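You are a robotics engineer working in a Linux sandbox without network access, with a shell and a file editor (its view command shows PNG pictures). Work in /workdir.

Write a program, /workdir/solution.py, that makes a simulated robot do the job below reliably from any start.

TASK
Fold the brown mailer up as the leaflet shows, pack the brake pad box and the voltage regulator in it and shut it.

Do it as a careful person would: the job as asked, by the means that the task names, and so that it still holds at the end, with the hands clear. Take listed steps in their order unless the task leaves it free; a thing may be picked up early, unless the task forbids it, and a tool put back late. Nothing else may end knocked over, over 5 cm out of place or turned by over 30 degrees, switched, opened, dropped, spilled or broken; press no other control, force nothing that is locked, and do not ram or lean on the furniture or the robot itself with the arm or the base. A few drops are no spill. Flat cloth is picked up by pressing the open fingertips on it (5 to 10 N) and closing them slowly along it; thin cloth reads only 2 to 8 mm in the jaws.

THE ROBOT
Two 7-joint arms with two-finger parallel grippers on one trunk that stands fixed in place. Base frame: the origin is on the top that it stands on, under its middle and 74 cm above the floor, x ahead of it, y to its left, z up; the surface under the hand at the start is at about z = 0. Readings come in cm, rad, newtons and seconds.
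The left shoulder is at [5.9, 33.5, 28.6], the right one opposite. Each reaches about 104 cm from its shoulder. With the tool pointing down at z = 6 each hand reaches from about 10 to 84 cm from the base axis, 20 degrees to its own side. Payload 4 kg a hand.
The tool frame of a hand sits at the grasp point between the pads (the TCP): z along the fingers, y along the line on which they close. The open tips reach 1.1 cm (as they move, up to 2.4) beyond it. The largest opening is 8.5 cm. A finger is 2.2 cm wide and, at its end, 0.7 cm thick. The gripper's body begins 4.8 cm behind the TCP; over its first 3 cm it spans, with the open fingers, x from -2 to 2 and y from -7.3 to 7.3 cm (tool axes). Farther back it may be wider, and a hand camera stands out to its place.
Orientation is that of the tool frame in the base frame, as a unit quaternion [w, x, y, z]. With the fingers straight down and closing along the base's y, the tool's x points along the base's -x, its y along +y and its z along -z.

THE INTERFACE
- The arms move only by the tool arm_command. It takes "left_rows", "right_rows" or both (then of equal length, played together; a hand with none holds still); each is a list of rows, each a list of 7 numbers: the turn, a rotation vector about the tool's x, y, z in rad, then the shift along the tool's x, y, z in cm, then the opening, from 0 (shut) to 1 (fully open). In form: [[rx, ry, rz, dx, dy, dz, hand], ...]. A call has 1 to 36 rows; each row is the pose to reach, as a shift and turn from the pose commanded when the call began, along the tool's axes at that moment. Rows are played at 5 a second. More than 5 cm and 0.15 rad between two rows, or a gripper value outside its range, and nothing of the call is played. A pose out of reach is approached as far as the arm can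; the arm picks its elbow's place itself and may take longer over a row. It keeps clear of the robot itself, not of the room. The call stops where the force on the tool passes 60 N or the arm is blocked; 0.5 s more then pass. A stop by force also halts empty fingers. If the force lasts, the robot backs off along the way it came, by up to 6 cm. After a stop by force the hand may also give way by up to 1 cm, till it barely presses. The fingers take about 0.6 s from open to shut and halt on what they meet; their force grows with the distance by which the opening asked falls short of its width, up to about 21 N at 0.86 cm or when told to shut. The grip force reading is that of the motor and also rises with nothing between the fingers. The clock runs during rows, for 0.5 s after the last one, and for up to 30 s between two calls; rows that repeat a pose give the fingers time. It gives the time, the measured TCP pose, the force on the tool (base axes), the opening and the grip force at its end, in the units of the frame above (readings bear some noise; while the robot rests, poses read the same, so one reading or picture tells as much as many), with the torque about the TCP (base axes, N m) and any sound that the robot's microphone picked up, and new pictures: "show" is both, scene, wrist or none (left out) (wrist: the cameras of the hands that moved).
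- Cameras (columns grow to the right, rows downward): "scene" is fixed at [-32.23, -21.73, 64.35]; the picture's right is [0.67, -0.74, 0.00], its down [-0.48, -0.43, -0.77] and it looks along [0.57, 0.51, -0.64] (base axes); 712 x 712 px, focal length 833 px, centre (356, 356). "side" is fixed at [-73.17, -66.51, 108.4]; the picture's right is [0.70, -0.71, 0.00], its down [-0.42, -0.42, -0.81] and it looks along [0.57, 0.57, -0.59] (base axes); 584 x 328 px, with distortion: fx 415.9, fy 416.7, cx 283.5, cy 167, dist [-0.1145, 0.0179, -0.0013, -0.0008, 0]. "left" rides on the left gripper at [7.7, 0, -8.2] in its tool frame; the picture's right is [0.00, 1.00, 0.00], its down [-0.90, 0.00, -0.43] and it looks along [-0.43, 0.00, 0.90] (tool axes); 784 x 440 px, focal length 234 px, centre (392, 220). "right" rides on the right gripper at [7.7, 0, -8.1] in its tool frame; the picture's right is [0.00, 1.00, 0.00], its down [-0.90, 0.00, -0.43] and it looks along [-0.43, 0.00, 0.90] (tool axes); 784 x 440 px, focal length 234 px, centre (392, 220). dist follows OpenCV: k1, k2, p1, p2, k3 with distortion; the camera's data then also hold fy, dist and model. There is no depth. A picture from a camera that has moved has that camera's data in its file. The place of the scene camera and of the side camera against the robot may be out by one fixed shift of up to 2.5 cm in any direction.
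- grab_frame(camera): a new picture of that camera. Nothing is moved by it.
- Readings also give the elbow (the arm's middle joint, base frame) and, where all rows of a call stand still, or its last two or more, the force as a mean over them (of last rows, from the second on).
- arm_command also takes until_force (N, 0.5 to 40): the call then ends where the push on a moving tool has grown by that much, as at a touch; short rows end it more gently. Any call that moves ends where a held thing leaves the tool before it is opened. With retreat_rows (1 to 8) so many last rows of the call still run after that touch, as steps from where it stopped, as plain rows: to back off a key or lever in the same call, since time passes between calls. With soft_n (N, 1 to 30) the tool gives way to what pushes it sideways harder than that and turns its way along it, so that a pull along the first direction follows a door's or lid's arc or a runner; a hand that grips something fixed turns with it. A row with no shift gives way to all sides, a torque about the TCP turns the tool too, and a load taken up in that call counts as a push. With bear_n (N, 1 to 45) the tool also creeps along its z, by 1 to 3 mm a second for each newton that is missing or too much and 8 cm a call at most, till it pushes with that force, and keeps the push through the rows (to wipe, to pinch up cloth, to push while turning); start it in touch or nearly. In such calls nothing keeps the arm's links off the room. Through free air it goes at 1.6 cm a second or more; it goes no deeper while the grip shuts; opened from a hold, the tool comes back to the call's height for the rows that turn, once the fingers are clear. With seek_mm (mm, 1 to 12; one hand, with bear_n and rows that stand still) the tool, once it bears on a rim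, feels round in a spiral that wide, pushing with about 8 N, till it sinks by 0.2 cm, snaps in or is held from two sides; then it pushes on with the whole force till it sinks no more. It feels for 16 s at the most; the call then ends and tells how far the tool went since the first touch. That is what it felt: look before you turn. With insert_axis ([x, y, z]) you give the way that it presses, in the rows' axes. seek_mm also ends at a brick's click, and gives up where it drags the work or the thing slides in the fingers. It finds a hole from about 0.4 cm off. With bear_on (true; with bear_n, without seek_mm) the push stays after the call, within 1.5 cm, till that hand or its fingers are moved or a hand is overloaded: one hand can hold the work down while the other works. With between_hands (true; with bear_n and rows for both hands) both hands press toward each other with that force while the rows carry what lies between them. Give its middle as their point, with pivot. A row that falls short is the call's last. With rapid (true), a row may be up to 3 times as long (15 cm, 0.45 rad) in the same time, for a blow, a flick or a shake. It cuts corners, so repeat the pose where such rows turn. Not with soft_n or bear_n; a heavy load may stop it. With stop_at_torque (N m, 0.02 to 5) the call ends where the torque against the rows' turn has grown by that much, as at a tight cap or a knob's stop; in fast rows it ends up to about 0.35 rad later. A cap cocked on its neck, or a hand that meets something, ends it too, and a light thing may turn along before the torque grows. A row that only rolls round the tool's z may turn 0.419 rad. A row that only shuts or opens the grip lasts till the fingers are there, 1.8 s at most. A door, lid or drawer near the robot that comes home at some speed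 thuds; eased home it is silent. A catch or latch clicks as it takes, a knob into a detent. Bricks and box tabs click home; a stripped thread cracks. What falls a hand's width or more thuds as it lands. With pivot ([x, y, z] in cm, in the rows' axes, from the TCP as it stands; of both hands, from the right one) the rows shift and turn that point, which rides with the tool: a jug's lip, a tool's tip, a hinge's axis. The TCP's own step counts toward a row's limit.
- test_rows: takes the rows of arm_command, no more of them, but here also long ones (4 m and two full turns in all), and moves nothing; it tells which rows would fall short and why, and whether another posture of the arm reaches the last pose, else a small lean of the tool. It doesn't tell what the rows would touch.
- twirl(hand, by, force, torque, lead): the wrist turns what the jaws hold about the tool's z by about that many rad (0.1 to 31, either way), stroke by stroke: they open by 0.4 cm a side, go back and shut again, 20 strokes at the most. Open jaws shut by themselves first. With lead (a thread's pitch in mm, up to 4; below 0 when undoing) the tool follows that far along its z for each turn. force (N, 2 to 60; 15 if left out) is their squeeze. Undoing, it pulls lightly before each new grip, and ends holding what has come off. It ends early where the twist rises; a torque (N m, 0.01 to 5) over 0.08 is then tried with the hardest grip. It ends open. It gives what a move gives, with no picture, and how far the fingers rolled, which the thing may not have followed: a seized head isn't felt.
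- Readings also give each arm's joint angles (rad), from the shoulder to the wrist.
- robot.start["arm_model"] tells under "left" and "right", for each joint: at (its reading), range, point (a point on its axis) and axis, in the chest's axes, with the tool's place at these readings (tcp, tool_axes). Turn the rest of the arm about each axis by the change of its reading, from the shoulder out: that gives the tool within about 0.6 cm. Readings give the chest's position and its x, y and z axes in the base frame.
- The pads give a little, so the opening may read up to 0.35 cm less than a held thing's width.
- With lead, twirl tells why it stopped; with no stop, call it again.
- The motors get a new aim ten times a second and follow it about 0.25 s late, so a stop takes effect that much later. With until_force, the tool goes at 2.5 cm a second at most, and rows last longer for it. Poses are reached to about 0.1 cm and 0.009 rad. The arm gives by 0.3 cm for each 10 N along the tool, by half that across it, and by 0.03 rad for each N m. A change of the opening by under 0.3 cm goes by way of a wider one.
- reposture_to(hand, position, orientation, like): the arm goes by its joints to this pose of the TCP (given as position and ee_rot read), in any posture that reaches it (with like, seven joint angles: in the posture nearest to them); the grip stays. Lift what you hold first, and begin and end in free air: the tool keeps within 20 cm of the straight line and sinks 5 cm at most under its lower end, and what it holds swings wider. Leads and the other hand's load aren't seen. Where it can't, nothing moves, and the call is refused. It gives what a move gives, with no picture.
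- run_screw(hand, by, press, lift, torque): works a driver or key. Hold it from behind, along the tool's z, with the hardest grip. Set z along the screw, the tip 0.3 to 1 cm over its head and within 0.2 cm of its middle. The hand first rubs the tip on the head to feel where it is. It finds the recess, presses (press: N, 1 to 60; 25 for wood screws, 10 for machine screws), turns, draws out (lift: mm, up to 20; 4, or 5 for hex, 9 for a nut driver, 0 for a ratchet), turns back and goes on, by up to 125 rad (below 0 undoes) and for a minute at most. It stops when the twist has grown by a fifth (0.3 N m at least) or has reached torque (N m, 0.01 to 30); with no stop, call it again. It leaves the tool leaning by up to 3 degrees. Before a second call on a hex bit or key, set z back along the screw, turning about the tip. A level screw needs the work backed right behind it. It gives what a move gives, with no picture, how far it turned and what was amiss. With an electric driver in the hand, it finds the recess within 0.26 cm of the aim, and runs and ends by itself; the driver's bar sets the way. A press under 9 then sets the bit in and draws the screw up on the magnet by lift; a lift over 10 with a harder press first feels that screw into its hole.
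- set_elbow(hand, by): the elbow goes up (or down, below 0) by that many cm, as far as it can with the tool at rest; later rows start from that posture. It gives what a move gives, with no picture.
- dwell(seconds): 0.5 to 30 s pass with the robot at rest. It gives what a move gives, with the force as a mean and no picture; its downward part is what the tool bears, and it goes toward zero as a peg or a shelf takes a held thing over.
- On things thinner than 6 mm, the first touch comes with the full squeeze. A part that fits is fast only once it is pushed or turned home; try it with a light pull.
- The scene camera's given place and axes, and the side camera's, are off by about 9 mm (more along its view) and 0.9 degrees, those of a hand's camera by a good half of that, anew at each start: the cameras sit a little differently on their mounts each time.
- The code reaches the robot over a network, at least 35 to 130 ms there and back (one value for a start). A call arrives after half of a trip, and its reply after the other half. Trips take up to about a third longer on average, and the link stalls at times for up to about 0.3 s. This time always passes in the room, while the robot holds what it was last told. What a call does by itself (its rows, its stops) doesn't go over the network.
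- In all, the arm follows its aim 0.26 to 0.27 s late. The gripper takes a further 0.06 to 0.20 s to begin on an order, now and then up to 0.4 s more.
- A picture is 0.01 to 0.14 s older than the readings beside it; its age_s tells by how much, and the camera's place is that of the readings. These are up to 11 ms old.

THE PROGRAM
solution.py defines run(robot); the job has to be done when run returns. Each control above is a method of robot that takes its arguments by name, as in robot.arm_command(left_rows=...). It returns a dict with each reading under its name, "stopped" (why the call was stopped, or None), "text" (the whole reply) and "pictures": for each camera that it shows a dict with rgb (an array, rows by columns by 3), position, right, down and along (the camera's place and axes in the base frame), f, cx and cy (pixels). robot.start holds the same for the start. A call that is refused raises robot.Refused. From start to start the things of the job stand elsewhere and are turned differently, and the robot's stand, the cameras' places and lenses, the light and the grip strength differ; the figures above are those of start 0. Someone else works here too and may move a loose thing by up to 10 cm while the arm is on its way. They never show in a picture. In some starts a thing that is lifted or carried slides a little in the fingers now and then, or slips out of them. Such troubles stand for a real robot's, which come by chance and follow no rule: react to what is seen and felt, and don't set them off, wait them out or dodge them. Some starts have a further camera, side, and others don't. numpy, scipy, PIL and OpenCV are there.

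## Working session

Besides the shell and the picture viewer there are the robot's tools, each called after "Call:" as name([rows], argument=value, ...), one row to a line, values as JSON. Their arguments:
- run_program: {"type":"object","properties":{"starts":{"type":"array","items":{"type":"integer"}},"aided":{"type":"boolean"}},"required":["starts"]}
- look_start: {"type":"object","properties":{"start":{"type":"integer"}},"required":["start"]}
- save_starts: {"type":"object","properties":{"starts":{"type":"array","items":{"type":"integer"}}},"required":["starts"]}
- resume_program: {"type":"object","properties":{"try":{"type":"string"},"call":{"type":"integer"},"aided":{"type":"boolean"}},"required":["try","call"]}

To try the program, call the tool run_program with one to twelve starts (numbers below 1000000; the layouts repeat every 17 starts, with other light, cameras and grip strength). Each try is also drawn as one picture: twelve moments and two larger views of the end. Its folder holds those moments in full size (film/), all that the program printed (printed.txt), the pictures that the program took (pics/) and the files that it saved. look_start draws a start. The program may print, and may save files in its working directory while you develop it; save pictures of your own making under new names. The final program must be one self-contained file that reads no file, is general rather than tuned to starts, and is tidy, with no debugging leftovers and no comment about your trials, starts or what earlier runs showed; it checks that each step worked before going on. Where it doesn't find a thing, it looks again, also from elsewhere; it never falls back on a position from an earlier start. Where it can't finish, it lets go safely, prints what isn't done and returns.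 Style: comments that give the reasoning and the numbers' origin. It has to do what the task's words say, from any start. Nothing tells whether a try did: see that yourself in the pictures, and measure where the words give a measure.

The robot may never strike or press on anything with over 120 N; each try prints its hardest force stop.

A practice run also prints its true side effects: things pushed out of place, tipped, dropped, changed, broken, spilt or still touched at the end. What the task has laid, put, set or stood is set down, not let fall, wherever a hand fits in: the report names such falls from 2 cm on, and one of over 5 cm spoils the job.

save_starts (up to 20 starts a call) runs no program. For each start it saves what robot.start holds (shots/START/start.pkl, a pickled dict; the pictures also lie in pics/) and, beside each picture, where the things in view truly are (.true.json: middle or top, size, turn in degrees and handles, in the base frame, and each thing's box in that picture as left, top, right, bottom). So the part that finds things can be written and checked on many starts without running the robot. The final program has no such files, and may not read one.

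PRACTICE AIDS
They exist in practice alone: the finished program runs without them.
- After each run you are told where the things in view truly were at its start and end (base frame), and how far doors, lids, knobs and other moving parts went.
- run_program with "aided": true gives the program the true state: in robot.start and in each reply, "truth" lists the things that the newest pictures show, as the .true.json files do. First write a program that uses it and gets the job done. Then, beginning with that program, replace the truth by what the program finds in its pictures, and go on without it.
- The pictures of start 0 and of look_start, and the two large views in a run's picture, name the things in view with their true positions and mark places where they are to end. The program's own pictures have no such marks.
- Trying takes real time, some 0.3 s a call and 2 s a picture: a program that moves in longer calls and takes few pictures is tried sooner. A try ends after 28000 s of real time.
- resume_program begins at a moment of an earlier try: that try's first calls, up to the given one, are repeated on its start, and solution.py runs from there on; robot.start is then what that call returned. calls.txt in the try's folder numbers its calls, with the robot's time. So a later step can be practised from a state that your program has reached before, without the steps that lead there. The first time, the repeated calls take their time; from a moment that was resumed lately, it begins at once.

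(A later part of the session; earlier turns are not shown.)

View /tmp/all.png

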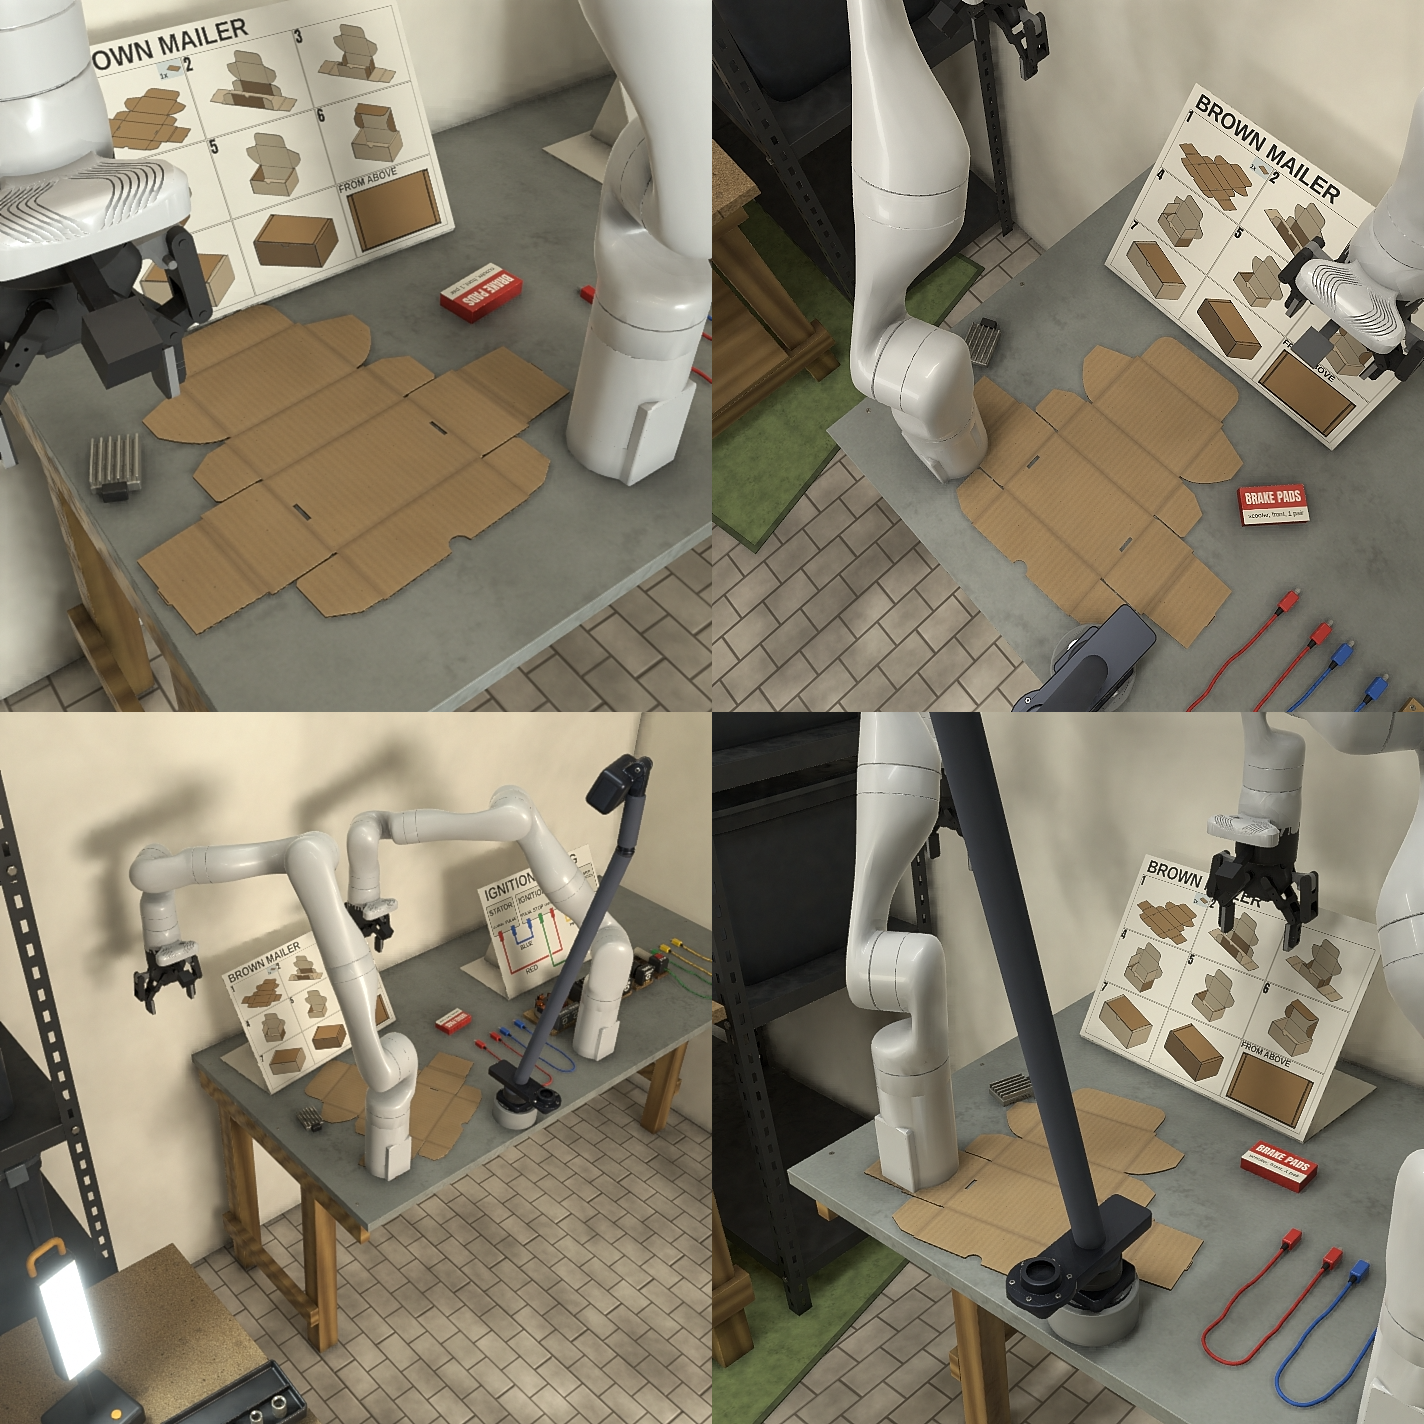

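```bash
mkdir -p /workdir/dev; cd /workdir/dev; cat > lib0.py <<'E'
import numpy as np, json, pickle
from scipy.spatial.transform import Rotation as Rot, Slerp
A=np.array
def unit(v):
    v=A(v,float); return v/np.linalg.norm(v)
def frame(z,y=None,x=None):
    z=unit(z)
    if y is not None:
        x=unit(np.cross(y,z)); y=np.cross(z,x)
    else:
        y=unit(np.cross(z,x)); x=np.cross(y,z)
    return np.column_stack([x,y,z])
def qmat(q): return Rot.from_quat([q[1],q[2],q[3],q[0]]).as_matrix()
def matq(R):
    q=Rot.from_matrix(R).as_quat(); return [float(q[3]),float(q[0]),float(q[1]),float(q[2])]
class Bot:
    def __init__(s,robot):
        s.r=robot; s.last=robot.start
        s.cmd={}
        s.grip={h:min(1,max(0,robot.start[h+'_gripper_width']/8.5)) for h in('left','right')}
        s.sync()
    def pose(s,h): return A(s.last[h+'_position'],float),qmat(s.last[h+'_ee_rot'])
    def sync(s,hs=('left','right')):
        for h in hs: s.cmd[h]=s.pose(h)
    def interp(s,h,wps,v,w):
        p,R=s.cmd[h]; g=s.grip[h]; out=[]
        for wp in wps:
            p1=p if wp[0] is None else A(wp[0],float); R1=R if len(wp)<2 or wp[1] is None else wp[1]
            g=g if len(wp)<3 or wp[2] is None else wp[2]
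            rv=Rot.from_matrix(R.T@R1).as_rotvec()
            n=int(max(1,np.ceil(np.linalg.norm(p1-p)/v),np.ceil(np.linalg.norm(rv)/w)))
            for i in range(1,n+1): out.append((p+(p1-p)*i/n,R@Rot.from_rotvec(rv*i/n).as_matrix(),g))
            p,R=p1,R1
        return out
    def rows(s,h,ps):
        p0,R0=s.cmd[h]
        return [[*map(float,Rot.from_matrix(R0.T@R).as_rotvec()),*map(float,R0.T@(p-p0)),float(g)] for p,R,g in ps]
    def go(s,left=None,right=None,v=4,w=.14,**kw):
        P={h:s.interp(h,x,v,w) for h,x in(('left',left),('right',right)) if x}
        n=max(map(len,P.values()))
        for h in P: P[h]+= [P[h][-1]]*(n-len(P[h]))
        show=kw.pop('show',None)
        for i in range(0,n,36):
            k=dict(kw)
            if show and i+36>=n: k['show']=show
            s.last=s.r.arm_command(**{h+'_rows':s.rows(h,P[h][i:i+36]) for h in P},**k)
            for h in P:
                p,R,g=P[h][i:i+36][-1]; s.cmd[h]=(p,R); s.grip[h]=g
                e=s.pose(h)[0]-p
                print(' go',h,'t',s.last['time'],'at',s.last[h+'_position'],'err',e.round(2),round(np.linalg.norm(Rot.from_matrix(R.T@s.pose(h)[1]).as_rotvec()),3),'F',s.last[h+'_ft_force'],'w',s.last[h+'_gripper_width'],'q',s.last[h+'_joint angles'])
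            if s.last['stopped']:
                print(' STOP',s.last['stopped']); s.sync(list(P)); break
        return s.last
E
cat > e1.py <<'E'
def run(robot):
    b=Bot(robot)
    print(robot.start['truth'])
    D=frame([0,0,-1],y=[0,1,0])
    # camera toward leaflet
    R=frame([np.sin(.75),0,-np.cos(.75)],y=[0,1,0])
    r=b.go(right=[([30,14,26],D),([34,19,24],R)],show='wrist'); print(r['text']); print(r.keys())
    R=frame([-np.sin(.44),0,-np.cos(.44)],y=[0,1,0])
    r=b.go(right=[([20,14,15],R)],show='both'); print(r['text'])
    for t in r['truth']: print(t)
    r=b.go(right=[([20,14,16],R,0)]); print(r['text']); print(r.get('truth'))
    r=robot.grab_frame(camera='right'); print(r['text'],r.keys())
E
cat lib0.py e1.py > ../solution.py
```

```text
(no output)
```

Call:
run_program(starts=[1], aided=true)

```text
start 1: the program ran to its end; ended at 6 s after 4 calls; force stops 0; side effects: none; picture: runs/002_start1/film.png
truly, at the start (base frame, cm): brown mailer middle [14.2, 12.8, 0.2], turned -79.0 degrees; brake pad box middle [28.9, -4.5, 0.9], turned -26.0 degrees; brown mailer inside top [14.6, 12.8, 0.3], turned -79.0 degrees; voltage regulator middle [32.1, 38.9, 0.9], turned 150.0 degrees; brown mailer right lid wing middle [32.3, 6.0, 0.2], turned to 0.0 degrees (shut 90.0, open 0.0); mailer leaflet middle [51.7, 19.7, 13.3], turned -90.0 degrees; brown mailer tuck flap middle [38.0, 17.3, 0.2], turned to -0.0 degrees (shut 90.0, open 0.0); brown mailer lid middle [30.4, 15.8, 0.2], turned to -0.0 degrees (shut 90.0, open 0.0); brown mailer right back ear middle [24.3, 3.7, 0.2], turned to 0.0 degrees (shut 90.0, open 0.0); brown mailer back wall middle [22.4, 14.3, 0.2], turned to -0.0 degrees (shut 90.0, open 0.0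); brown mailer right outer wall middle [16.5, 1.0, 0.2], turned to -0.0 degrees (shut 90.0, open 0.0); red plug middle [23.2, -11.4, 0.7], turned -90.0 degrees; brown mailer right wall top middle [17.1, -2.4, 0.2], turned to -0.0 degrees (shut 90.0, open 0.0); brown mailer left lid wing middle [28.5, 25.7, 0.2], turned to 0.0 degrees (shut 90.0, open 0.0); brown mailer right inner wall middle [17.8, -5.8, 0.2], turned to -0.0 degrees (shut 90.0, open 0.0); brown mailer left back ear middle [20.3, 24.9, 0.2], turned to 0.0 degrees (shut 90.0, open 0.0)
truly, at the end (base frame, cm): brown mailer middle [14.2, 12.8, 0.2], turned -79.0 degrees; brake pad box middle [28.9, -4.5, 0.9], turned -26.0 degrees; brown mailer inside top [14.6, 12.8, 0.3], turned -79.0 degrees; voltage regulator middle [32.1, 38.9, 0.9], turned 150.0 degrees; brown mailer back wall middle [22.4, 14.3, 0.2], turned to -0.0 degrees (shut 90.0, open 0.0); brown mailer lid middle [30.4, 15.8, 0.2], turned to -0.0 degrees (shut 90.0, open 0.0); brown mailer left back ear middle [20.3, 24.9, 0.2], turned to 0.0 degrees (shut 90.0, open 0.0); brown mailer right back ear middle [24.3, 3.7, 0.2], turned to 0.0 degrees (shut 90.0, open 0.0); brown mailer left outer wall middle [12.0, 24.6, 0.2], turned to -0.0 degrees (shut 90.0, open 0.0); brown mailer right outer wall middle [16.5, 1.0, 0.2], turned to -0.0 degrees (shut 90.0, open 0.0); brown mailer front wall middle [6.1, 11.2, 0.2], turned to 0.0 degrees (shut 90.0, open 0.0); brown mailer left lid wing middle [28.5, 25.7, 0.2], turned to 0.0 degrees (shut 90.0, open 0.0); brown mailer right lid wing middle [32.3, 6.0, 0.2], turned to 0.0 degrees (shut 90.0, open 0.0); brown mailer left wall top middle [11.4, 28.0, 0.2], turned to -0.0 degrees (shut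 90.0, open 0.0); brown mailer right wall top middle [17.1, -2.4, 0.2], turned to -0.0 degrees (shut 90.0, open 0.0); brown mailer left front ear middle [4.2, 21.8, 0.2], turned to -0.0 degrees (shut 90.0, open 0.0)
truly, parts that move: brown mailer right lid wing turns from 90 (shut) to 0 (open) degrees: 0 at the start, 0 to 0 on the way, 0 at the end; brown mailer tuck flap turns from 90 (shut) to 0 (open) degrees: -0 at the start, -0 to -0 on the way, -0 at the end; brown mailer lid turns from 90 (shut) to 0 (open) degrees: -0 at the start, -0 to -0 on the way, -0 at the end; brown mailer right back ear turns from 90 (shut) to 0 (open) degrees: 0 at the start, 0 to 0 on the way, 0 at the end; brown mailer back wall turns from 90 (shut) to 0 (open) degrees: -0 at the start, -0 to -0 on the way, -0 at the end; brown mailer right outer wall turns from 90 (shut) to 0 (open) degrees: -0 at the start, -0 to -0 on the way, -0 at the end; brown mailer right wall top turns from 90 (shut) to 0 (open) degrees: -0 at the start, -0 to -0 on the way, -0 at the end; brown mailer left lid wing turns from 90 (shut) to 0 (open) degrees: 0 at the start, 0 to 0 on the way, 0 at the end
gulator', 'centre': [32.1, 38.9, 0.9], 'size': [6.8, 4.4, 1.8], 'yaw': 150.0, 'tilt': 0, 'foot_top_z': [0.0, 1.8]}, {'name': 'brown mailer back wall', 'centre': [22.4, 14.3, 0.2], 'moves': 'turns', 'axis': [0.19, -0.98, 0.0], 'pivot': [19.3, 13.7, 0.2], 'now': -0.0, 'shut_open': [90.0, 0.0]}, {'name': 'brown mailer lid', 'centre': [30.4, 15.8, 0.2], 'moves': 'turns', 'axis': [0.19, -0.98, 0.0], 'pivot': [25.5, 14.9, 0.2], 'now': -0.0, 'shut_open': [90.0, 0.0]}, {'name': 'brown mailer left back ear', 'centre': [20.3, 24.9, 0.2], 'handles': [[19.6, 26.4, 0.2]], 'moves': 'turns', 'axis': [0.98, 0.19, 0.0],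 'pivot': [20.9, 22.7, 0.2], 'now': 0.0, 'shut_open': [90.0, 0.0]}, {'name': 'brown mailer right back ear', 'centre': [24.3, 3.7, 0.2], 'handles': [[24.2, 2.0, 0.2]], 'moves': 'turns', 'axis': [-0.98, -0.19, 0.0], 'pivot': [24.1, 6.0, 0.2], 'now': 0.0, 'shut_open': [90.0, 0.0]}, {'name': 'brown mailer left outer wall', 'centre': [12.0, 24.6, 0.2], 'moves': 'turns', 'axis': [0.98, 0.19, 0.0], 'pivot': [12.6, 21.4, 0.2], 'now': -0.0, 'shut_open': [90.0, 0.0]}, {'name': 'brown mailer right outer wall', 'centre': [16.5, 1.0, 0.2], 'moves': 'turns', 'axis': [-0.98, -0.19, 0.0], 'pivot': [15.9, 4.1, 0.2], 'now': -0.0, 'shut_open': [90.0, 0.0]}, {'name': 'brown mailer front wall', 'centre': [6.1, 11.2, 0.2], 'moves': 'turns', 'axis': [-0.19, 0.98, 0.0], 'pivot': [9.2, 11.8, 0.2], 'now': 0.0, 'shut_open': [90.0, 0.0]}, {'name': 'brown mailer left lid wing', 'centre': [28.5, 25.7, 0.2], 'handles': [[29.1, 28.1, 0.2]], 'moves': 'turns', 'axis': [0.98, 0.19, 0.0], 'pivot': [28.8, 23.4, 0.2], 'now': 0.0, 'shut_open': [90.0, 0.0]}, {'name': 'brown mailer right lid wing', 'centre': [32.3, 6.0, 0.2], 'handles': [[33.6, 3.9, 0.2]], 'moves': 'turns', 'axis': [-0.98, -0.19, 0.0], 'pivot': [31.7, 8.2, 0.2], 'now': 0.0, 'shut_open': [90.0, 0.0]}, {'name': 'brown mailer left wall top', 'centre': [11.4, 28.0, 0.2], 'moves': 'turns', 'axis': [0.98, 0.19, 0.0], 'pivot': [11.4, 27.6, 0.2], 'now': -0.0, 'shut_open': [90.0, 0.0]}, {'name': 'brown mailer right wall top', 'centre': [17.1, -2.4, 0.2], 'moves': 'turns', 'axis': [-0.98, -0.19, 0.0], 'pivot': [17.1, -2.1, 0.2], 'now': -0.0, 'shut_open': [90.0, 0.0]}, {'name': 'brown mailer left front ear', 'centre': [4.2, 21.8, 0.2], 'handles': [[4.3, 23.5, 0.2]], 'moves': 'turns', 'axis': [0.98, 0.19, 0.0], 'pivot': [4.4, 19.5, 0.2], 'now': -0.0, 'shut_open':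 [90.0, 0.0]}]
taken dict_keys(['stopped', 'text', 'taken', 'truth', 'pictures'])
```

```bash
cd /workdir/runs/002_start1; ls . pics film; cat calls.txt | cut -c1-300; cut -c1-250 printed.txt | grep -v "^{'name" | head -70
```

```text
.:
calls.txt
film
film.png
pics
printed.txt
solution.py

film:
00_0s.png
01_0s.png
02_0s.png
03_5s.png
04_5s.png
05_5s.png
06_5s.png
07_5s.png
08_5s.png
09_6s.png
10_6s.png
11_6s.png

pics:
000_left.json
000_left.png
000_right.json
000_right.png
000_scene.json
000_scene.png
000_side.json
000_side.png
001_right.json
001_right.png
002_right.json
002_right.png
002_scene.json
002_scene.png
004_right.json
004_right.png
1 2.4 s arm_command
2 4.8 s arm_command
3 6.2 s arm_command
4 6.2 s grab_frame
[{'name': 'brown mailer', 'centre': [14.2, 12.8, 0.2], 'size': [17.6, 10.3, 0.3], 'yaw': -79.0, 'tilt': 0, 'foot_top_z': [0.0, 0.3]}, {'name': 'brake pad box', 'centre': [28.9, -4.5, 0.9], 'size': [8.5, 4.8, 1.8], 'yaw': -26.0, 'tilt': 0, 'foot_top_z
 go right t 2.4 at [33.91, 19.01, 24.07] err [-0.09  0.01  0.07] 0.004 F [0.8, 0.4, 0.0] w 8.51 q [1.628, 0.648, 0.323, 1.459, 0.654, 1.005, 1.412]
time: 2.4
left_position: [50.39, 55.32, 29.05]
left_ee_rot: [0.0, 0.0, 1.0, 0.0]
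left_ft_force: [-0.6, -1.1, -0.2]
left_torque: [0.02, -0.01, 0.0]
left_gripper_width: 8.52
left_finger_force: 0.1
left_joint angles: [-0.035, 0.524, 0.74, 1.323, -0.347, 1.424, -2.386]
left_elbow: [27.45, 34.44, 64.72]
right_position: [33.91, 19.01, 24.07]
right_ee_rot: [0.366, 0.0, 0.931, 0.002]
right_ft_force: [0.8, 0.4, 0.0]
right_torque: [0.04, 0.05, 0.01]
right_gripper_width: 8.51
right_finger_force: 0.0
right_joint angles: [1.628, 0.648, 0.323, 1.459, 0.654, 1.005, 1.412]
right_elbow: [4.85, -7.5, 61.99]
right joints allow a turn about the tool's z of: [2.443, -1.745]
chest position: [0.0, 0.02, 28.58]
chest axes: [[1.0, 0.0, 0.0], [0.0, 1.0, 0.0], [0.0, 0.0, 1.0]]
dict_keys(['stopped', 'text', 'time', 'left_position', 'left_ee_rot', 'left_ft_force', 'left_torque', 'left_gripper_width', 'left_finger_force', 'left_joint angles', 'left_elbow', 'right_position', 'right_ee_rot', 'right_ft_force', 'right_torque', 'r
 go right t 4.8 at [19.95, 13.9, 14.96] err [-0.05 -0.1  -0.04] 0.006 F [0.1, -0.3, 0.3] w 8.51 q [0.92, 0.737, -0.216, 1.422, -0.26, 1.211, 2.168]
time: 4.8
left_position: [50.39, 55.31, 29.07]
left_ee_rot: [0.0, 0.0, 1.0, 0.0]
left_ft_force: [-0.6, 0.1, -0.2]
left_torque: [-0.03, 0.0, 0.02]
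left_gripper_width: 8.52
left_finger_force: 0.0
left_joint angles: [-0.035, 0.524, 0.74, 1.323, -0.347, 1.424, -2.386]
left_elbow: [27.45, 34.44, 64.72]
right_position: [19.95, 13.9, 14.96]
right_ee_rot: [-0.217, -0.002, 0.976, 0.002]
right_ft_force: [0.1, -0.3, 0.3]
right_torque: [-0.02, -0.01, -0.01]
right_gripper_width: 8.51
right_finger_force: 0.1
right_joint angles: [0.92, 0.737, -0.216, 1.422, -0.26, 1.211, 2.168]
right_elbow: [23.8, -10.93, 59.86]
right joints allow a turn about the tool's z of: [5.76, -1.92]
chest position: [0.0, 0.02, 28.58]
chest axes: [[1.0, 0.0, 0.0], [0.0, 1.0, 0.0], [0.0, 0.0, 1.0]]
 go right t 6.2 at [20.01, 13.91, 15.91] err [ 0.01 -0.09 -0.09] 0.006 F [0.4, 0.0, -0.4] w 0.0 q [0.916, 0.728, -0.22, 1.407, -0.26, 1.237, 2.161]
time: 6.2
left_position: [50.39, 55.31, 29.06]
left_ee_rot: [0.0, 0.0, 1.0, 0.0]
left_ft_force: [-0.1, -0.1, -1.0]
left_torque: [0.02, 0.0, 0.02]
left_gripper_width: 8.52
left_finger_force: 0.0
left_joint angles: [-0.035, 0.524, 0.74, 1.323, -0.347, 1.424, -2.386]
left_elbow: [27.45, 34.44, 64.72]
right_position: [20.01, 13.91, 15.91]
right_ee_rot: [-0.22, -0.002, 0.975, 0.0]
right_ft_force: [0.4, 0.0, -0.4]
right_torque: [0.02, 0.0, 0.01]
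right_gripper_width: 0.0
right_finger_force: 20.5
right_joint angles: [0.916, 0.728, -0.22, 1.407, -0.26, 1.237, 2.161]
right_elbow: [23.46, -11.26, 59.96]
right joints allow a turn about the tool's z of: [5.76, -1.92]
chest position: [0.0, 0.02, 28.58]
chest axes: [[1.0, 0.0, 0.0], [0.0, 1.0, 0.0], [0.0, 0.0, 1.0]]
[{'name': 'brown mailer', 'centre': [14.2, 12.8, 0.2], 'size': [17.6, 10.3, 0.3], 'yaw': -79.0, 'tilt': 0, 'foot_top_z': [0.0, 0.3]}, {'name': 'brake pad box', 'centre': [28.9, -4.5, 0.9], 'size': [8.5, 4.8, 1.8], 'yaw': -26.0, 'tilt': 0, 'foot_top_z
taken dict_keys(['stopped', 'text', 'taken', 'truth', 'pictures'])
```

```bash
cd /workdir/runs/002_start1; python3 -c "
from PIL import Image
a=Image.open('pics/001_right.png').rotate(180).crop((100,0,684,440)).resize((1460,1100),Image.LANCZOS); a.save('/tmp/a.png')
a=Image.open('pics/004_right.png').resize((1568,880),Image.LANCZOS); a.save('/tmp/b.png')
"
```

```text
(no output)
```

View /tmp/a.png

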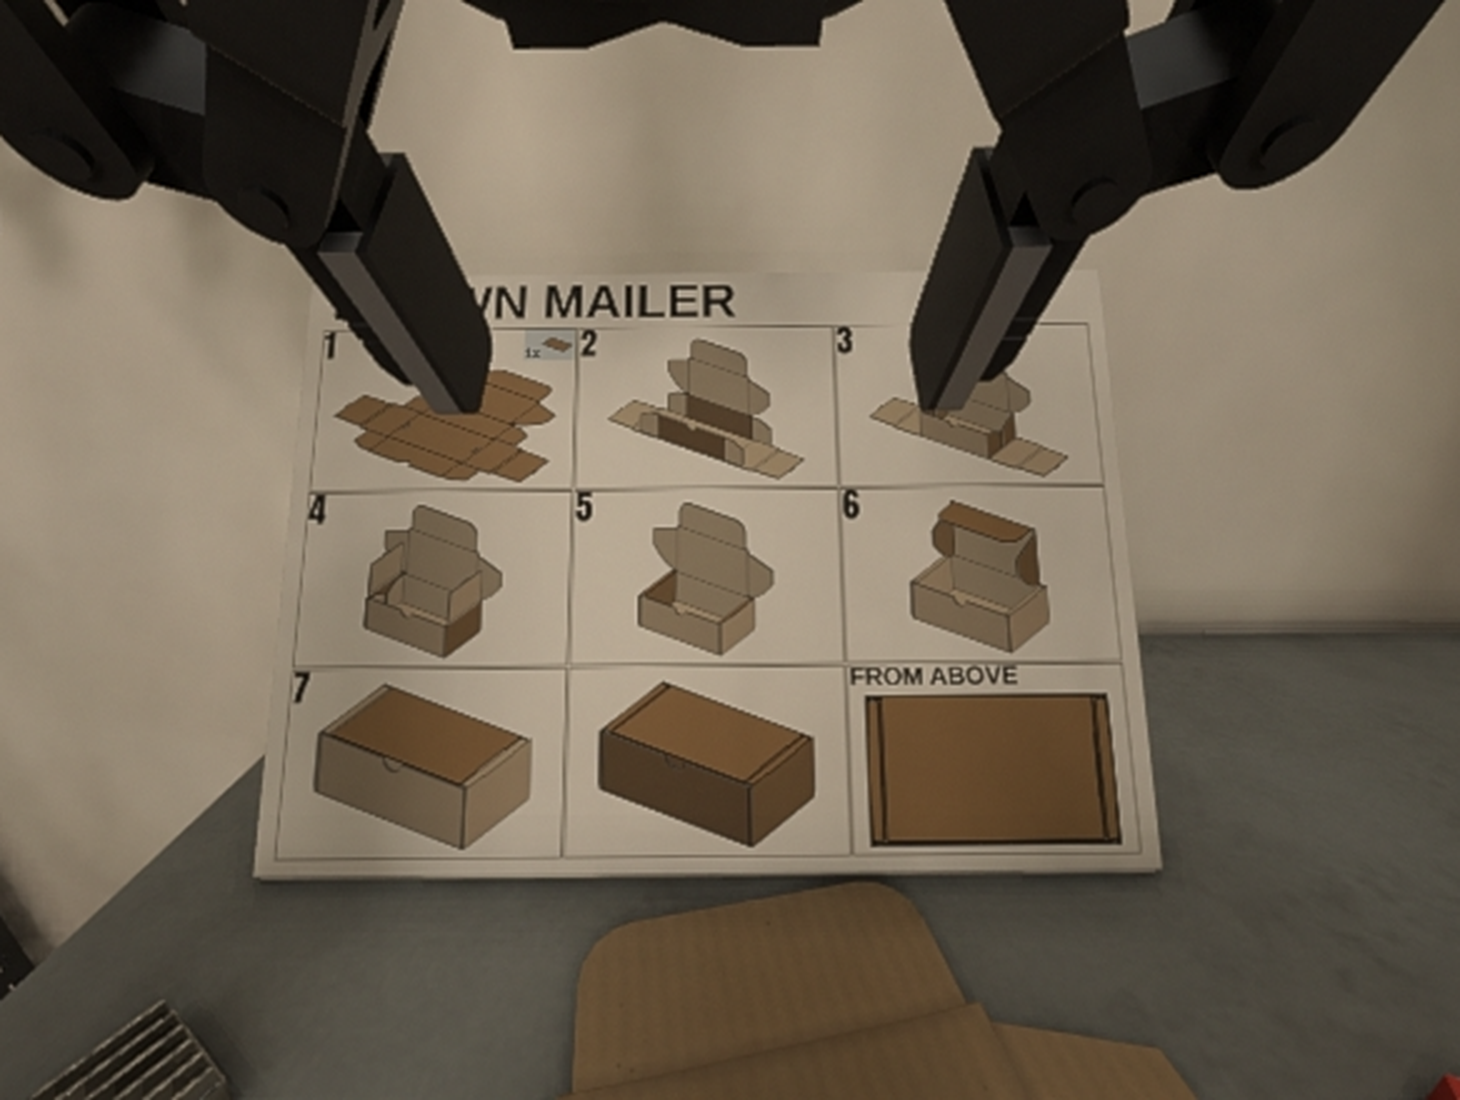

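View /tmp/b.png

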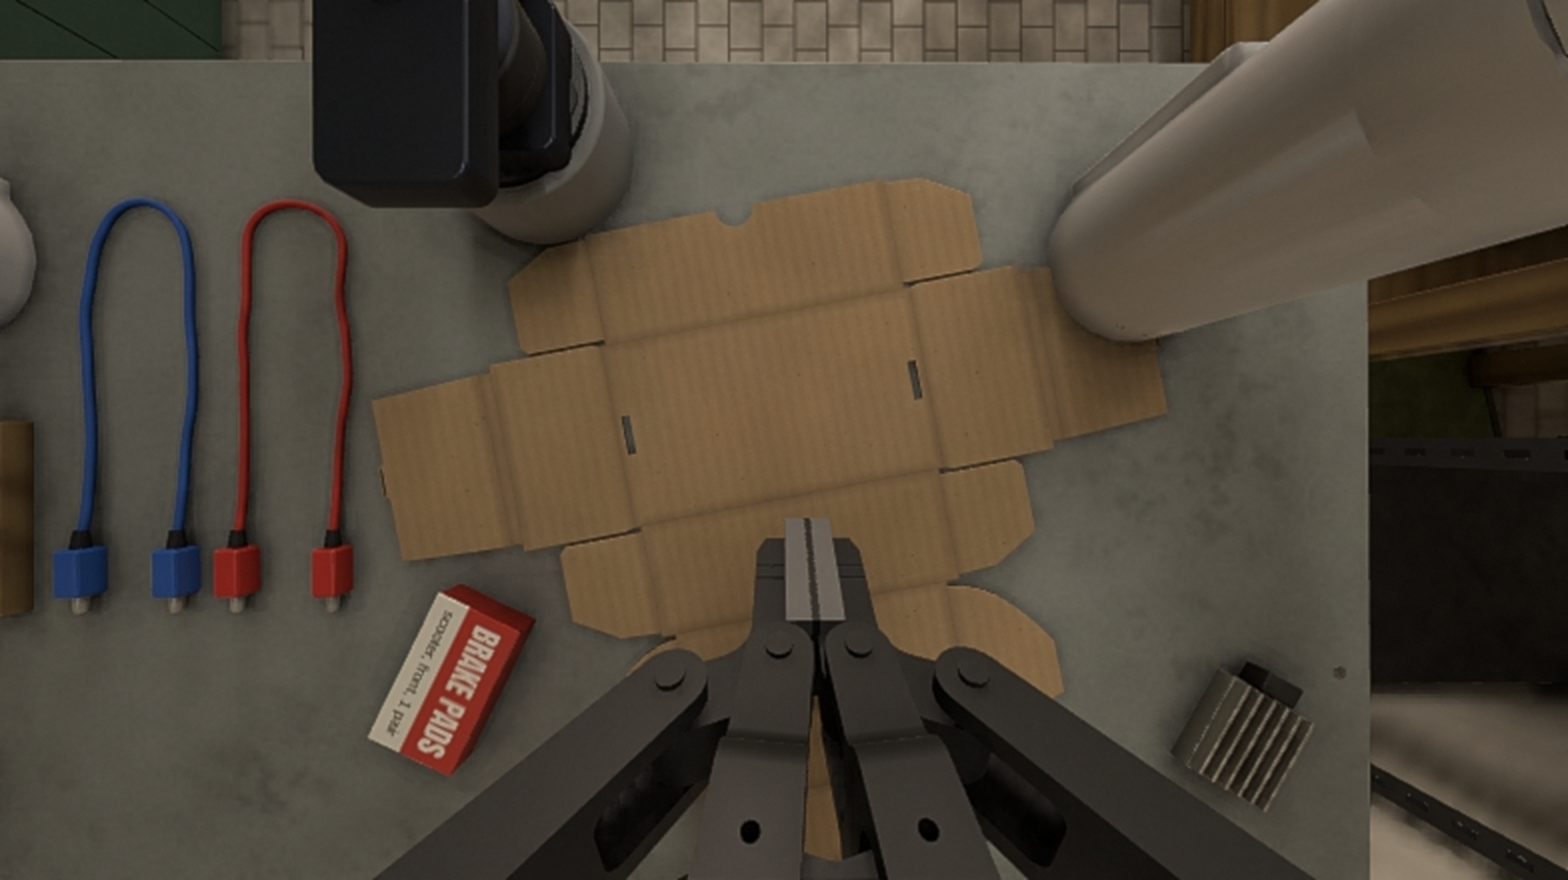

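```bash
cd /workdir/dev; cat > /tmp/geo.py <<'E'
import json,glob,numpy as np,ast
from scipy.optimize import least_squares
S=[]
for s in range(17):
    T={}
    for f in glob.glob(f'/workdir/shots/{s}/pics/*.true.json'):
        for t in json.load(open(f))['things']: T[t['name']]=t
    S.append(T)
for l in open('/workdir/runs/002_start1/printed.txt'):
    if l.startswith("{'name"): t=ast.literal_eval(l); S[1][t['name']]=t
obs=[];keys=[]
for s,T in enumerate(S):
    for n,t in T.items():
        if n.startswith('brown mailer'):
            for k in('centre','pivot','handles','top'):
                if k in t:
                    p=t[k][0] if k=='handles' else t[k]
                    if (n,k) not in keys: keys.append((n,k))
                    obs.append((s,keys.index((n,k)),p[0],p[1]))
obs=np.array(obs); si=obs[:,0].astype(int); ki=obs[:,1].astype(int)
x0=np.r_[np.ravel([[*T['brown mailer']['centre'][:2],np.radians(T['brown mailer']['yaw']+90)] for T in S]),np.zeros(2*len(keys))]
def f(x):
    P=x[:51].reshape(-1,3)[si];K=x[51:].reshape(-1,2);Q=K[ki]
    c,s=np.cos(P[:,2]),np.sin(P[:,2])
    return np.r_[P[:,0]+c*Q[:,0]-s*Q[:,1]-obs[:,2],P[:,1]+s*Q[:,0]+c*Q[:,1]-obs[:,3],100*K[0],100*K[keys.index(('brown mailer tuck flap','centre')),1]]
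r=least_squares(f,x0);print(np.abs(r.fun).max())
for k,q in sorted(zip(keys,r.x[51:].reshape(-1,2).round(2).tolist())):print(k[0][13:],k[1],q)
P=r.x[:51].reshape(-1,3);np.save('/workdir/dev/poses.npy',P)
import cv2
c=json.load(open('/workdir/runs/002_start1/pics/002_right.json'));im=cv2.imread('/workdir/runs/002_start1/pics/002_right.png')
k=30
X,Y=np.meshgrid(np.arange(-14,30,1/k),np.arange(-24,24,1/k),indexing='ij')
p=P[1];W=np.stack([p[0]+np.cos(p[2])*X-np.sin(p[2])*Y,p[1]+np.sin(p[2])*X+np.cos(p[2])*Y,0*X+.3],-1)-c['position']
d=W@c['along'];o=cv2.remap(im,(c['cx']-.5+c['f']*(W@c['right'])/d).astype('f'),(c['cy']-.5+c['f']*(W@c['down'])/d).astype('f'),cv2.INTER_CUBIC)
o=cv2.convertScaleAbs(o,alpha=1.5)
for x in range(-14,30,2): o[(x+14)*k,::3]=255; cv2.putText(o,str(x),(2,(x+14)*k),0,.5,(0,255,255))
for x in range(-24,24,2): o[::3,(x+24)*k]=255; cv2.putText(o,str(x),((x+24)*k,12),0,.5,(0,255,255))
cv2.imwrite('/tmp/a.png',o)
E
python3 /tmp/geo.py
```

```text
0.06092765112603127
 centre [0.0, 0.0]
back wall centre [8.34, -0.01]
back wall pivot [5.17, -0.0]
front wall centre [-8.28, -0.01]
front wall pivot [-5.12, -0.0]
inside top [0.41, -0.0]
left back ear centre [8.18, 10.75]
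left back ear handles [7.81, 12.41]
left back ear pivot [8.38, 8.48]
left front ear centre [-8.13, 10.76]
left front ear handles [-7.75, 12.43]
left front ear pivot [-8.35, 8.47]
left inner wall centre [0.05, 18.91]
left inner wall handles [0.05, 21.21]
left inner wall pivot [0.07, 15.78]
left lid wing centre [16.45, 10.0]
left lid wing handles [17.43, 12.29]
left lid wing pivot [16.28, 7.7]
left outer wall centre [0.03, 12.0]
left outer wall pivot [0.04, 8.83]
left wall top centre [0.03, 15.49]
left wall top pivot [-0.0, 15.12]
lid centre [16.46, -0.01]
lid pivot [11.47, -0.01]
right back ear centre [8.16, -10.76]
right back ear handles [7.79, -12.44]
right back ear pivot [8.39, -8.49]
right inner wall centre [0.0, -18.88]
right inner wall handles [0.01, -21.23]
right inner wall pivot [0.02, -15.81]
right lid wing centre [16.44, -10.01]
right lid wing handles [17.41, -12.31]
right lid wing pivot [16.3, -7.71]
right outer wall centre [0.01, -12.0]
right outer wall pivot [0.02, -8.82]
right wall top centre [0.01, -15.49]
right wall top pivot [0.02, -15.13]
tuck flap centre [24.23, -0.0]
tuck flap handles [26.24, 0.01]
tuck flap pivot [21.43, 0.0]
```

View /tmp/a.png

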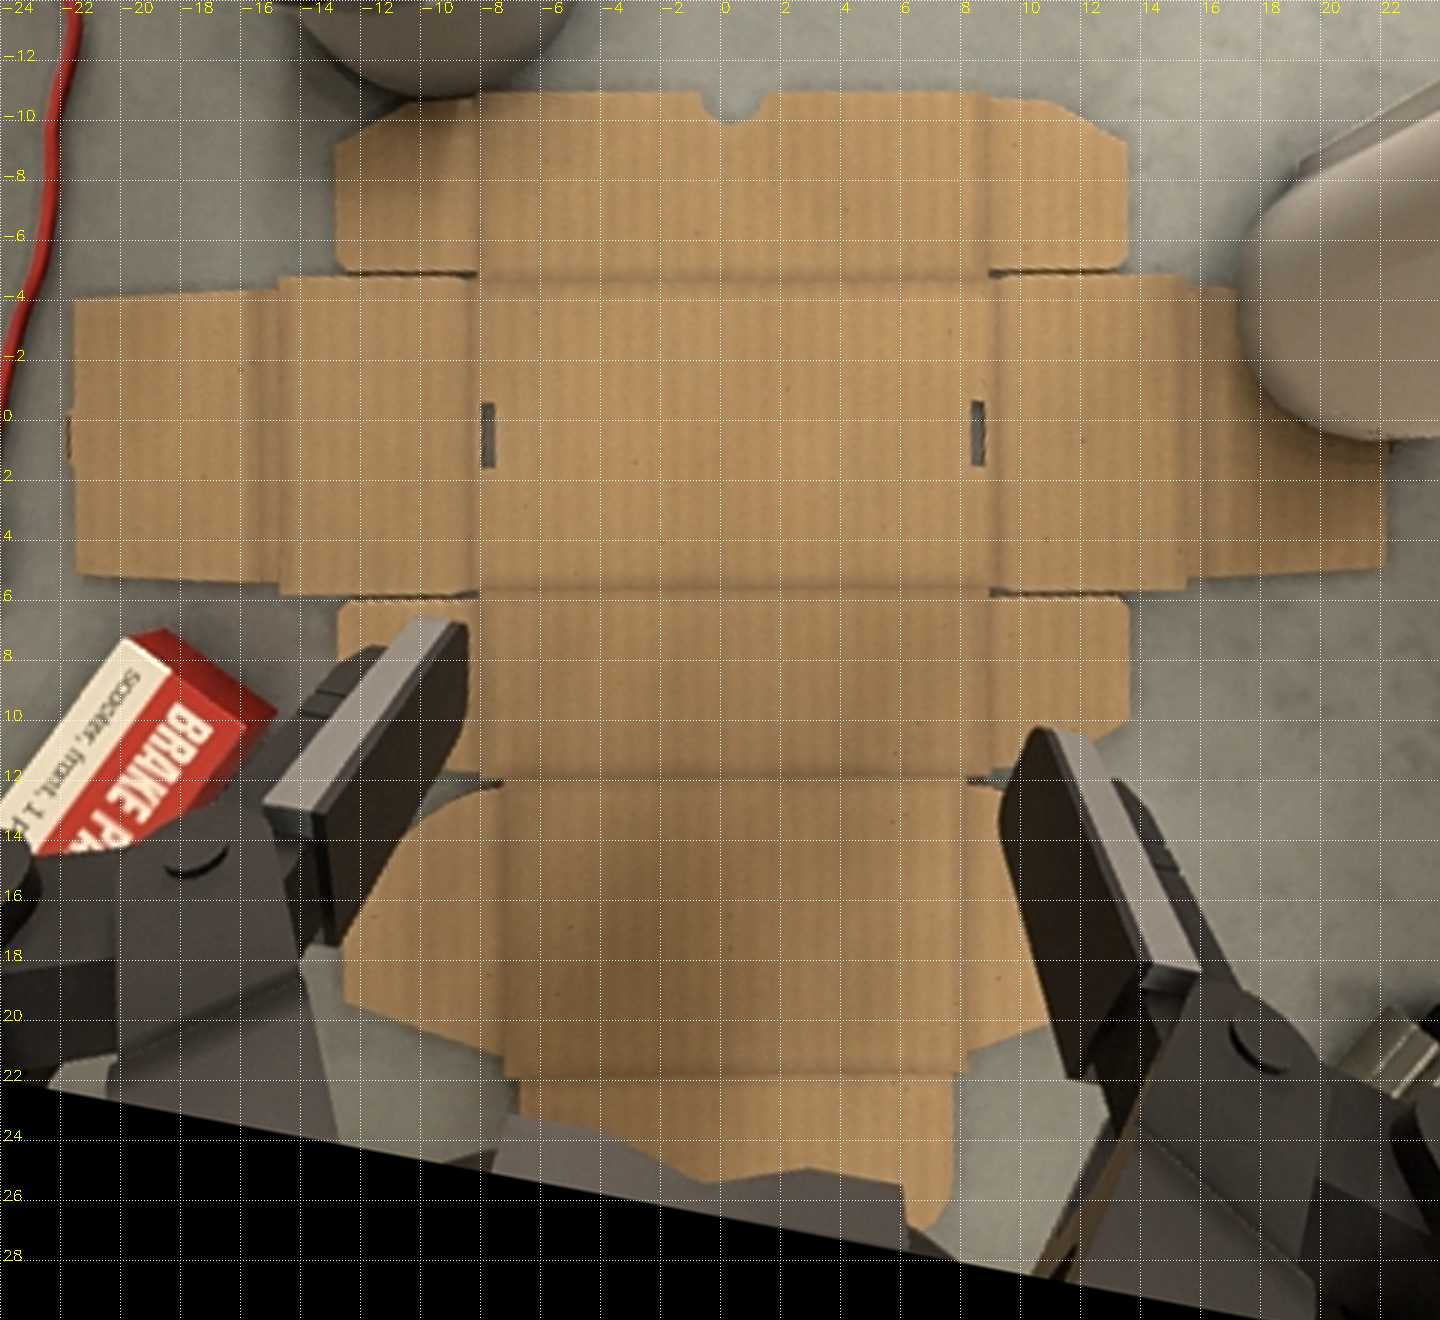

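```bash
cd /workdir/dev; cat > dbg.py <<'E'
import builtins
_LOG=open('log.txt','w')
def print(*a): builtins.print(*a,file=_LOG,flush=True)
SHORT={'front wall':'F','back wall':'B','lid':'L','tuck flap':'T','left front ear':'lFe','right front ear':'rFe','left back ear':'lBe','right back ear':'rBe','left outer wall':'lO','left wall top':'lT','left inner wall':'lI','right outer wall':'rO','right wall top':'rT','right inner wall':'rI','left lid wing':'lW','right lid wing':'rW'}
PIV={'front wall':(-5.14,0),'back wall':(5.16,0),'left outer wall':(0.02,8.82),'right outer wall':(0.02,-8.82)}
def tr(r,tag=''):
    if 'truth' not in r: return None
    T={t['name']:t for t in r['truth']}
    ang={v:T['brown mailer '+k]['now'] for k,v in SHORT.items() if 'brown mailer '+k in T}
    m=T.get('brown mailer'); pose=None
    if m:
        c=np.array(m['centre'][:2]); y0=np.radians(m['yaw']+90); z=np.exp(1j*y0)*30
        for k,q in PIV.items():
            if 'brown mailer '+k in T:
                d=np.array(T['brown mailer '+k]['pivot'][:2])-c; z+=complex(*d)*complex(*q).conjugate()
        pose=np.array([c[0],c[1],np.angle(z)])
    print('TR',tag,r.get('time'),(m['centre'],round(float(np.degrees(pose[2])),1),m['tilt']) if m else None,' '.join(f'{k}={v:.0f}' for k,v in ang.items()), [l for l in r['text'].split('\n') if 'sound' in l or 'heard' in l])
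    return pose
E
cat > e2.py <<'E'
def Mf(pose):
    R=Rot.from_euler('z',pose[2]).as_matrix(); o=A([pose[0],pose[1],0]); return R,o
def run(robot):
    b=Bot(robot)
    D=frame([0,0,-1],y=[0,1,0])
    R=frame([-np.sin(.44),0,-np.cos(.44)],y=[0,1,0])
    r=b.go(right=[([24,14,22],R,0)],left=[([36,40,29],D,0)],show='both'); pose=tr(r)
    MR,o=Mf(pose); W=lambda *p:o+MR@A(p,float)
    b.go(right=[([36,-12,8],D),([36,-12,3.5],D)])
    b.go(right=[([36,-12,0],D)],v=.15,until_force=3); r=robot.dwell(seconds=1); print(r['right_position'],r['right_ft_force'])
    b.go(right=[([36,-12,8],D,1),([36,-12,3],D,1)])
    b.go(right=[([36,-12,-1],D)],v=.15,until_force=3); r=robot.dwell(seconds=1); print(r['right_position'],r['right_ft_force'])
    b.go(right=[([36,-12,8],D,0),(W(0,0,8),MR@D),(W(0,0,3.2),)])
    b.go(right=[(W(0,0,0),)],v=.15,until_force=6); z=b.cmd['right'][0][2]-.1
    tr(b.go(right=[(W(0,0,z),),(W(0,-2,z),)],v=.5))
    tr(b.go(right=[(W(0,2,z),)],v=.5))
    tr(b.go(right=[(W(-3,2,z),)],v=.5))
    tr(b.go(right=[(W(-3,2,10),),([24,14,22],R)],show='both'))
E
cat lib0.py dbg.py e2.py > ../solution.py
```

```text
(no output)
```

Call:
run_program(starts=[1], aided=true)

```text
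start 1: the program ran to its end; ended at 28 s after 13 calls; force stops 0; side effects: none; picture: runs/003_start1/film.png
truly, at the start (base frame, cm): brown mailer middle [14.2, 12.8, 0.2], turned -79.0 degrees; brake pad box middle [28.9, -4.5, 0.9], turned -26.0 degrees; brown mailer inside top [14.6, 12.8, 0.3], turned -79.0 degrees; voltage regulator middle [32.1, 38.9, 0.9], turned 150.0 degrees; brown mailer right lid wing middle [32.3, 6.0, 0.2], turned to 0.0 degrees (shut 90.0, open 0.0); mailer leaflet middle [51.7, 19.7, 13.3], turned -90.0 degrees; brown mailer tuck flap middle [38.0, 17.3, 0.2], turned to -0.0 degrees (shut 90.0, open 0.0); brown mailer lid middle [30.4, 15.8, 0.2], turned to -0.0 degrees (shut 90.0, open 0.0); brown mailer right back ear middle [24.3, 3.7, 0.2], turned to 0.0 degrees (shut 90.0, open 0.0); brown mailer back wall middle [22.4, 14.3, 0.2], turned to -0.0 degrees (shut 90.0, open 0.0); brown mailer right outer wall middle [16.5, 1.0, 0.2], turned to -0.0 degrees (shut 90.0, open 0.0); red plug middle [23.2, -11.4, 0.7], turned -90.0 degrees; brown mailer right wall top middle [17.1, -2.4, 0.2], turned to -0.0 degrees (shut 90.0, open 0.0); brown mailer left lid wing middle [28.5, 25.7, 0.2], turned to 0.0 degrees (shut 90.0, open 0.0); brown mailer right inner wall middle [17.8, -5.8, 0.2], turned to -0.0 degrees (shut 90.0, open 0.0); brown mailer left back ear middle [20.3, 24.9, 0.2], turned to 0.0 degrees (shut 90.0, open 0.0)
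truly, at the end (base frame, cm): brown mailer middle [13.1, 13.2, 0.2], turned -79.0 degrees; brake pad box middle [28.9, -4.5, 0.9], turned -26.0 degrees; brown mailer inside top [13.5, 13.3, 0.3], turned -79.0 degrees; voltage regulator middle [32.1, 38.9, 0.9], turned 150.0 degrees; brown mailer back wall middle [21.2, 14.8, 0.2], turned to -0.0 degrees (shut 90.0, open 0.0); brown mailer lid middle [29.2, 16.3, 0.2], turned to 0.0 degrees (shut 90.0, open 0.0); brown mailer right back ear middle [23.1, 4.2, 0.2], turned to 0.0 degrees (shut 90.0, open 0.0); brown mailer right lid wing middle [31.1, 6.5, 0.2], turned to 0.0 degrees (shut 90.0, open 0.0); brown mailer left back ear middle [19.1, 25.3, 0.2], turned to 0.0 degrees (shut 90.0, open 0.0); brown mailer left lid wing middle [27.3, 26.1, 0.2], turned to 0.0 degrees (shut 90.0, open 0.0); brown mailer tuck flap middle [36.9, 17.8, 0.2], turned to -0.0 degrees (shut 90.0, open 0.0); brown mailer right outer wall middle [15.3, 1.4, 0.2], turned to 0.0 degrees (shut 90.0, open 0.0); brown mailer left outer wall middle [10.8, 25.0, 0.2], turned to 0.0 degrees (shut 90.0, open 0.0); brown mailer right wall top middle [16.0, -2.0, 0.2], turned to -0.0 degrees (shut 90.0, open 0.0); brown mailer front wall middle [5.0, 11.6, 0.2], turned to 0.0 degrees (shut 90.0, open 0.0); brown mailer left wall top middle [10.2, 28.4, 0.2], turned to 0.0 degrees (shut 90.0, open 0.0)
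truly, parts that move: brown mailer right lid wing turns from 90 (shut) to 0 (open) degrees: 0 at the start, 0 to 0 on the way, 0 at the end; brown mailer tuck flap turns from 90 (shut) to 0 (open) degrees: -0 at the start, -0 to -0 on the way, -0 at the end; brown mailer lid turns from 90 (shut) to 0 (open) degrees: -0 at the start, -0 to -0 on the way, 0 at the end; brown mailer right back ear turns from 90 (shut) to 0 (open) degrees: 0 at the start, 0 to 0 on the way, 0 at the end; brown mailer back wall turns from 90 (shut) to 0 (open) degrees: -0 at the start, -0 to -0 on the way, -0 at the end; brown mailer right outer wall turns from 90 (shut) to 0 (open) degrees: -0 at the start, -0 to -0 on the way, 0 at the end; brown mailer right wall top turns from 90 (shut) to 0 (open) degrees: -0 at the start, -0 to -0 on the way, -0 at the end; brown mailer left lid wing turns from 90 (shut) to 0 (open) degrees: 0 at the start, 0 to 0 on the way, 0 at the end
```

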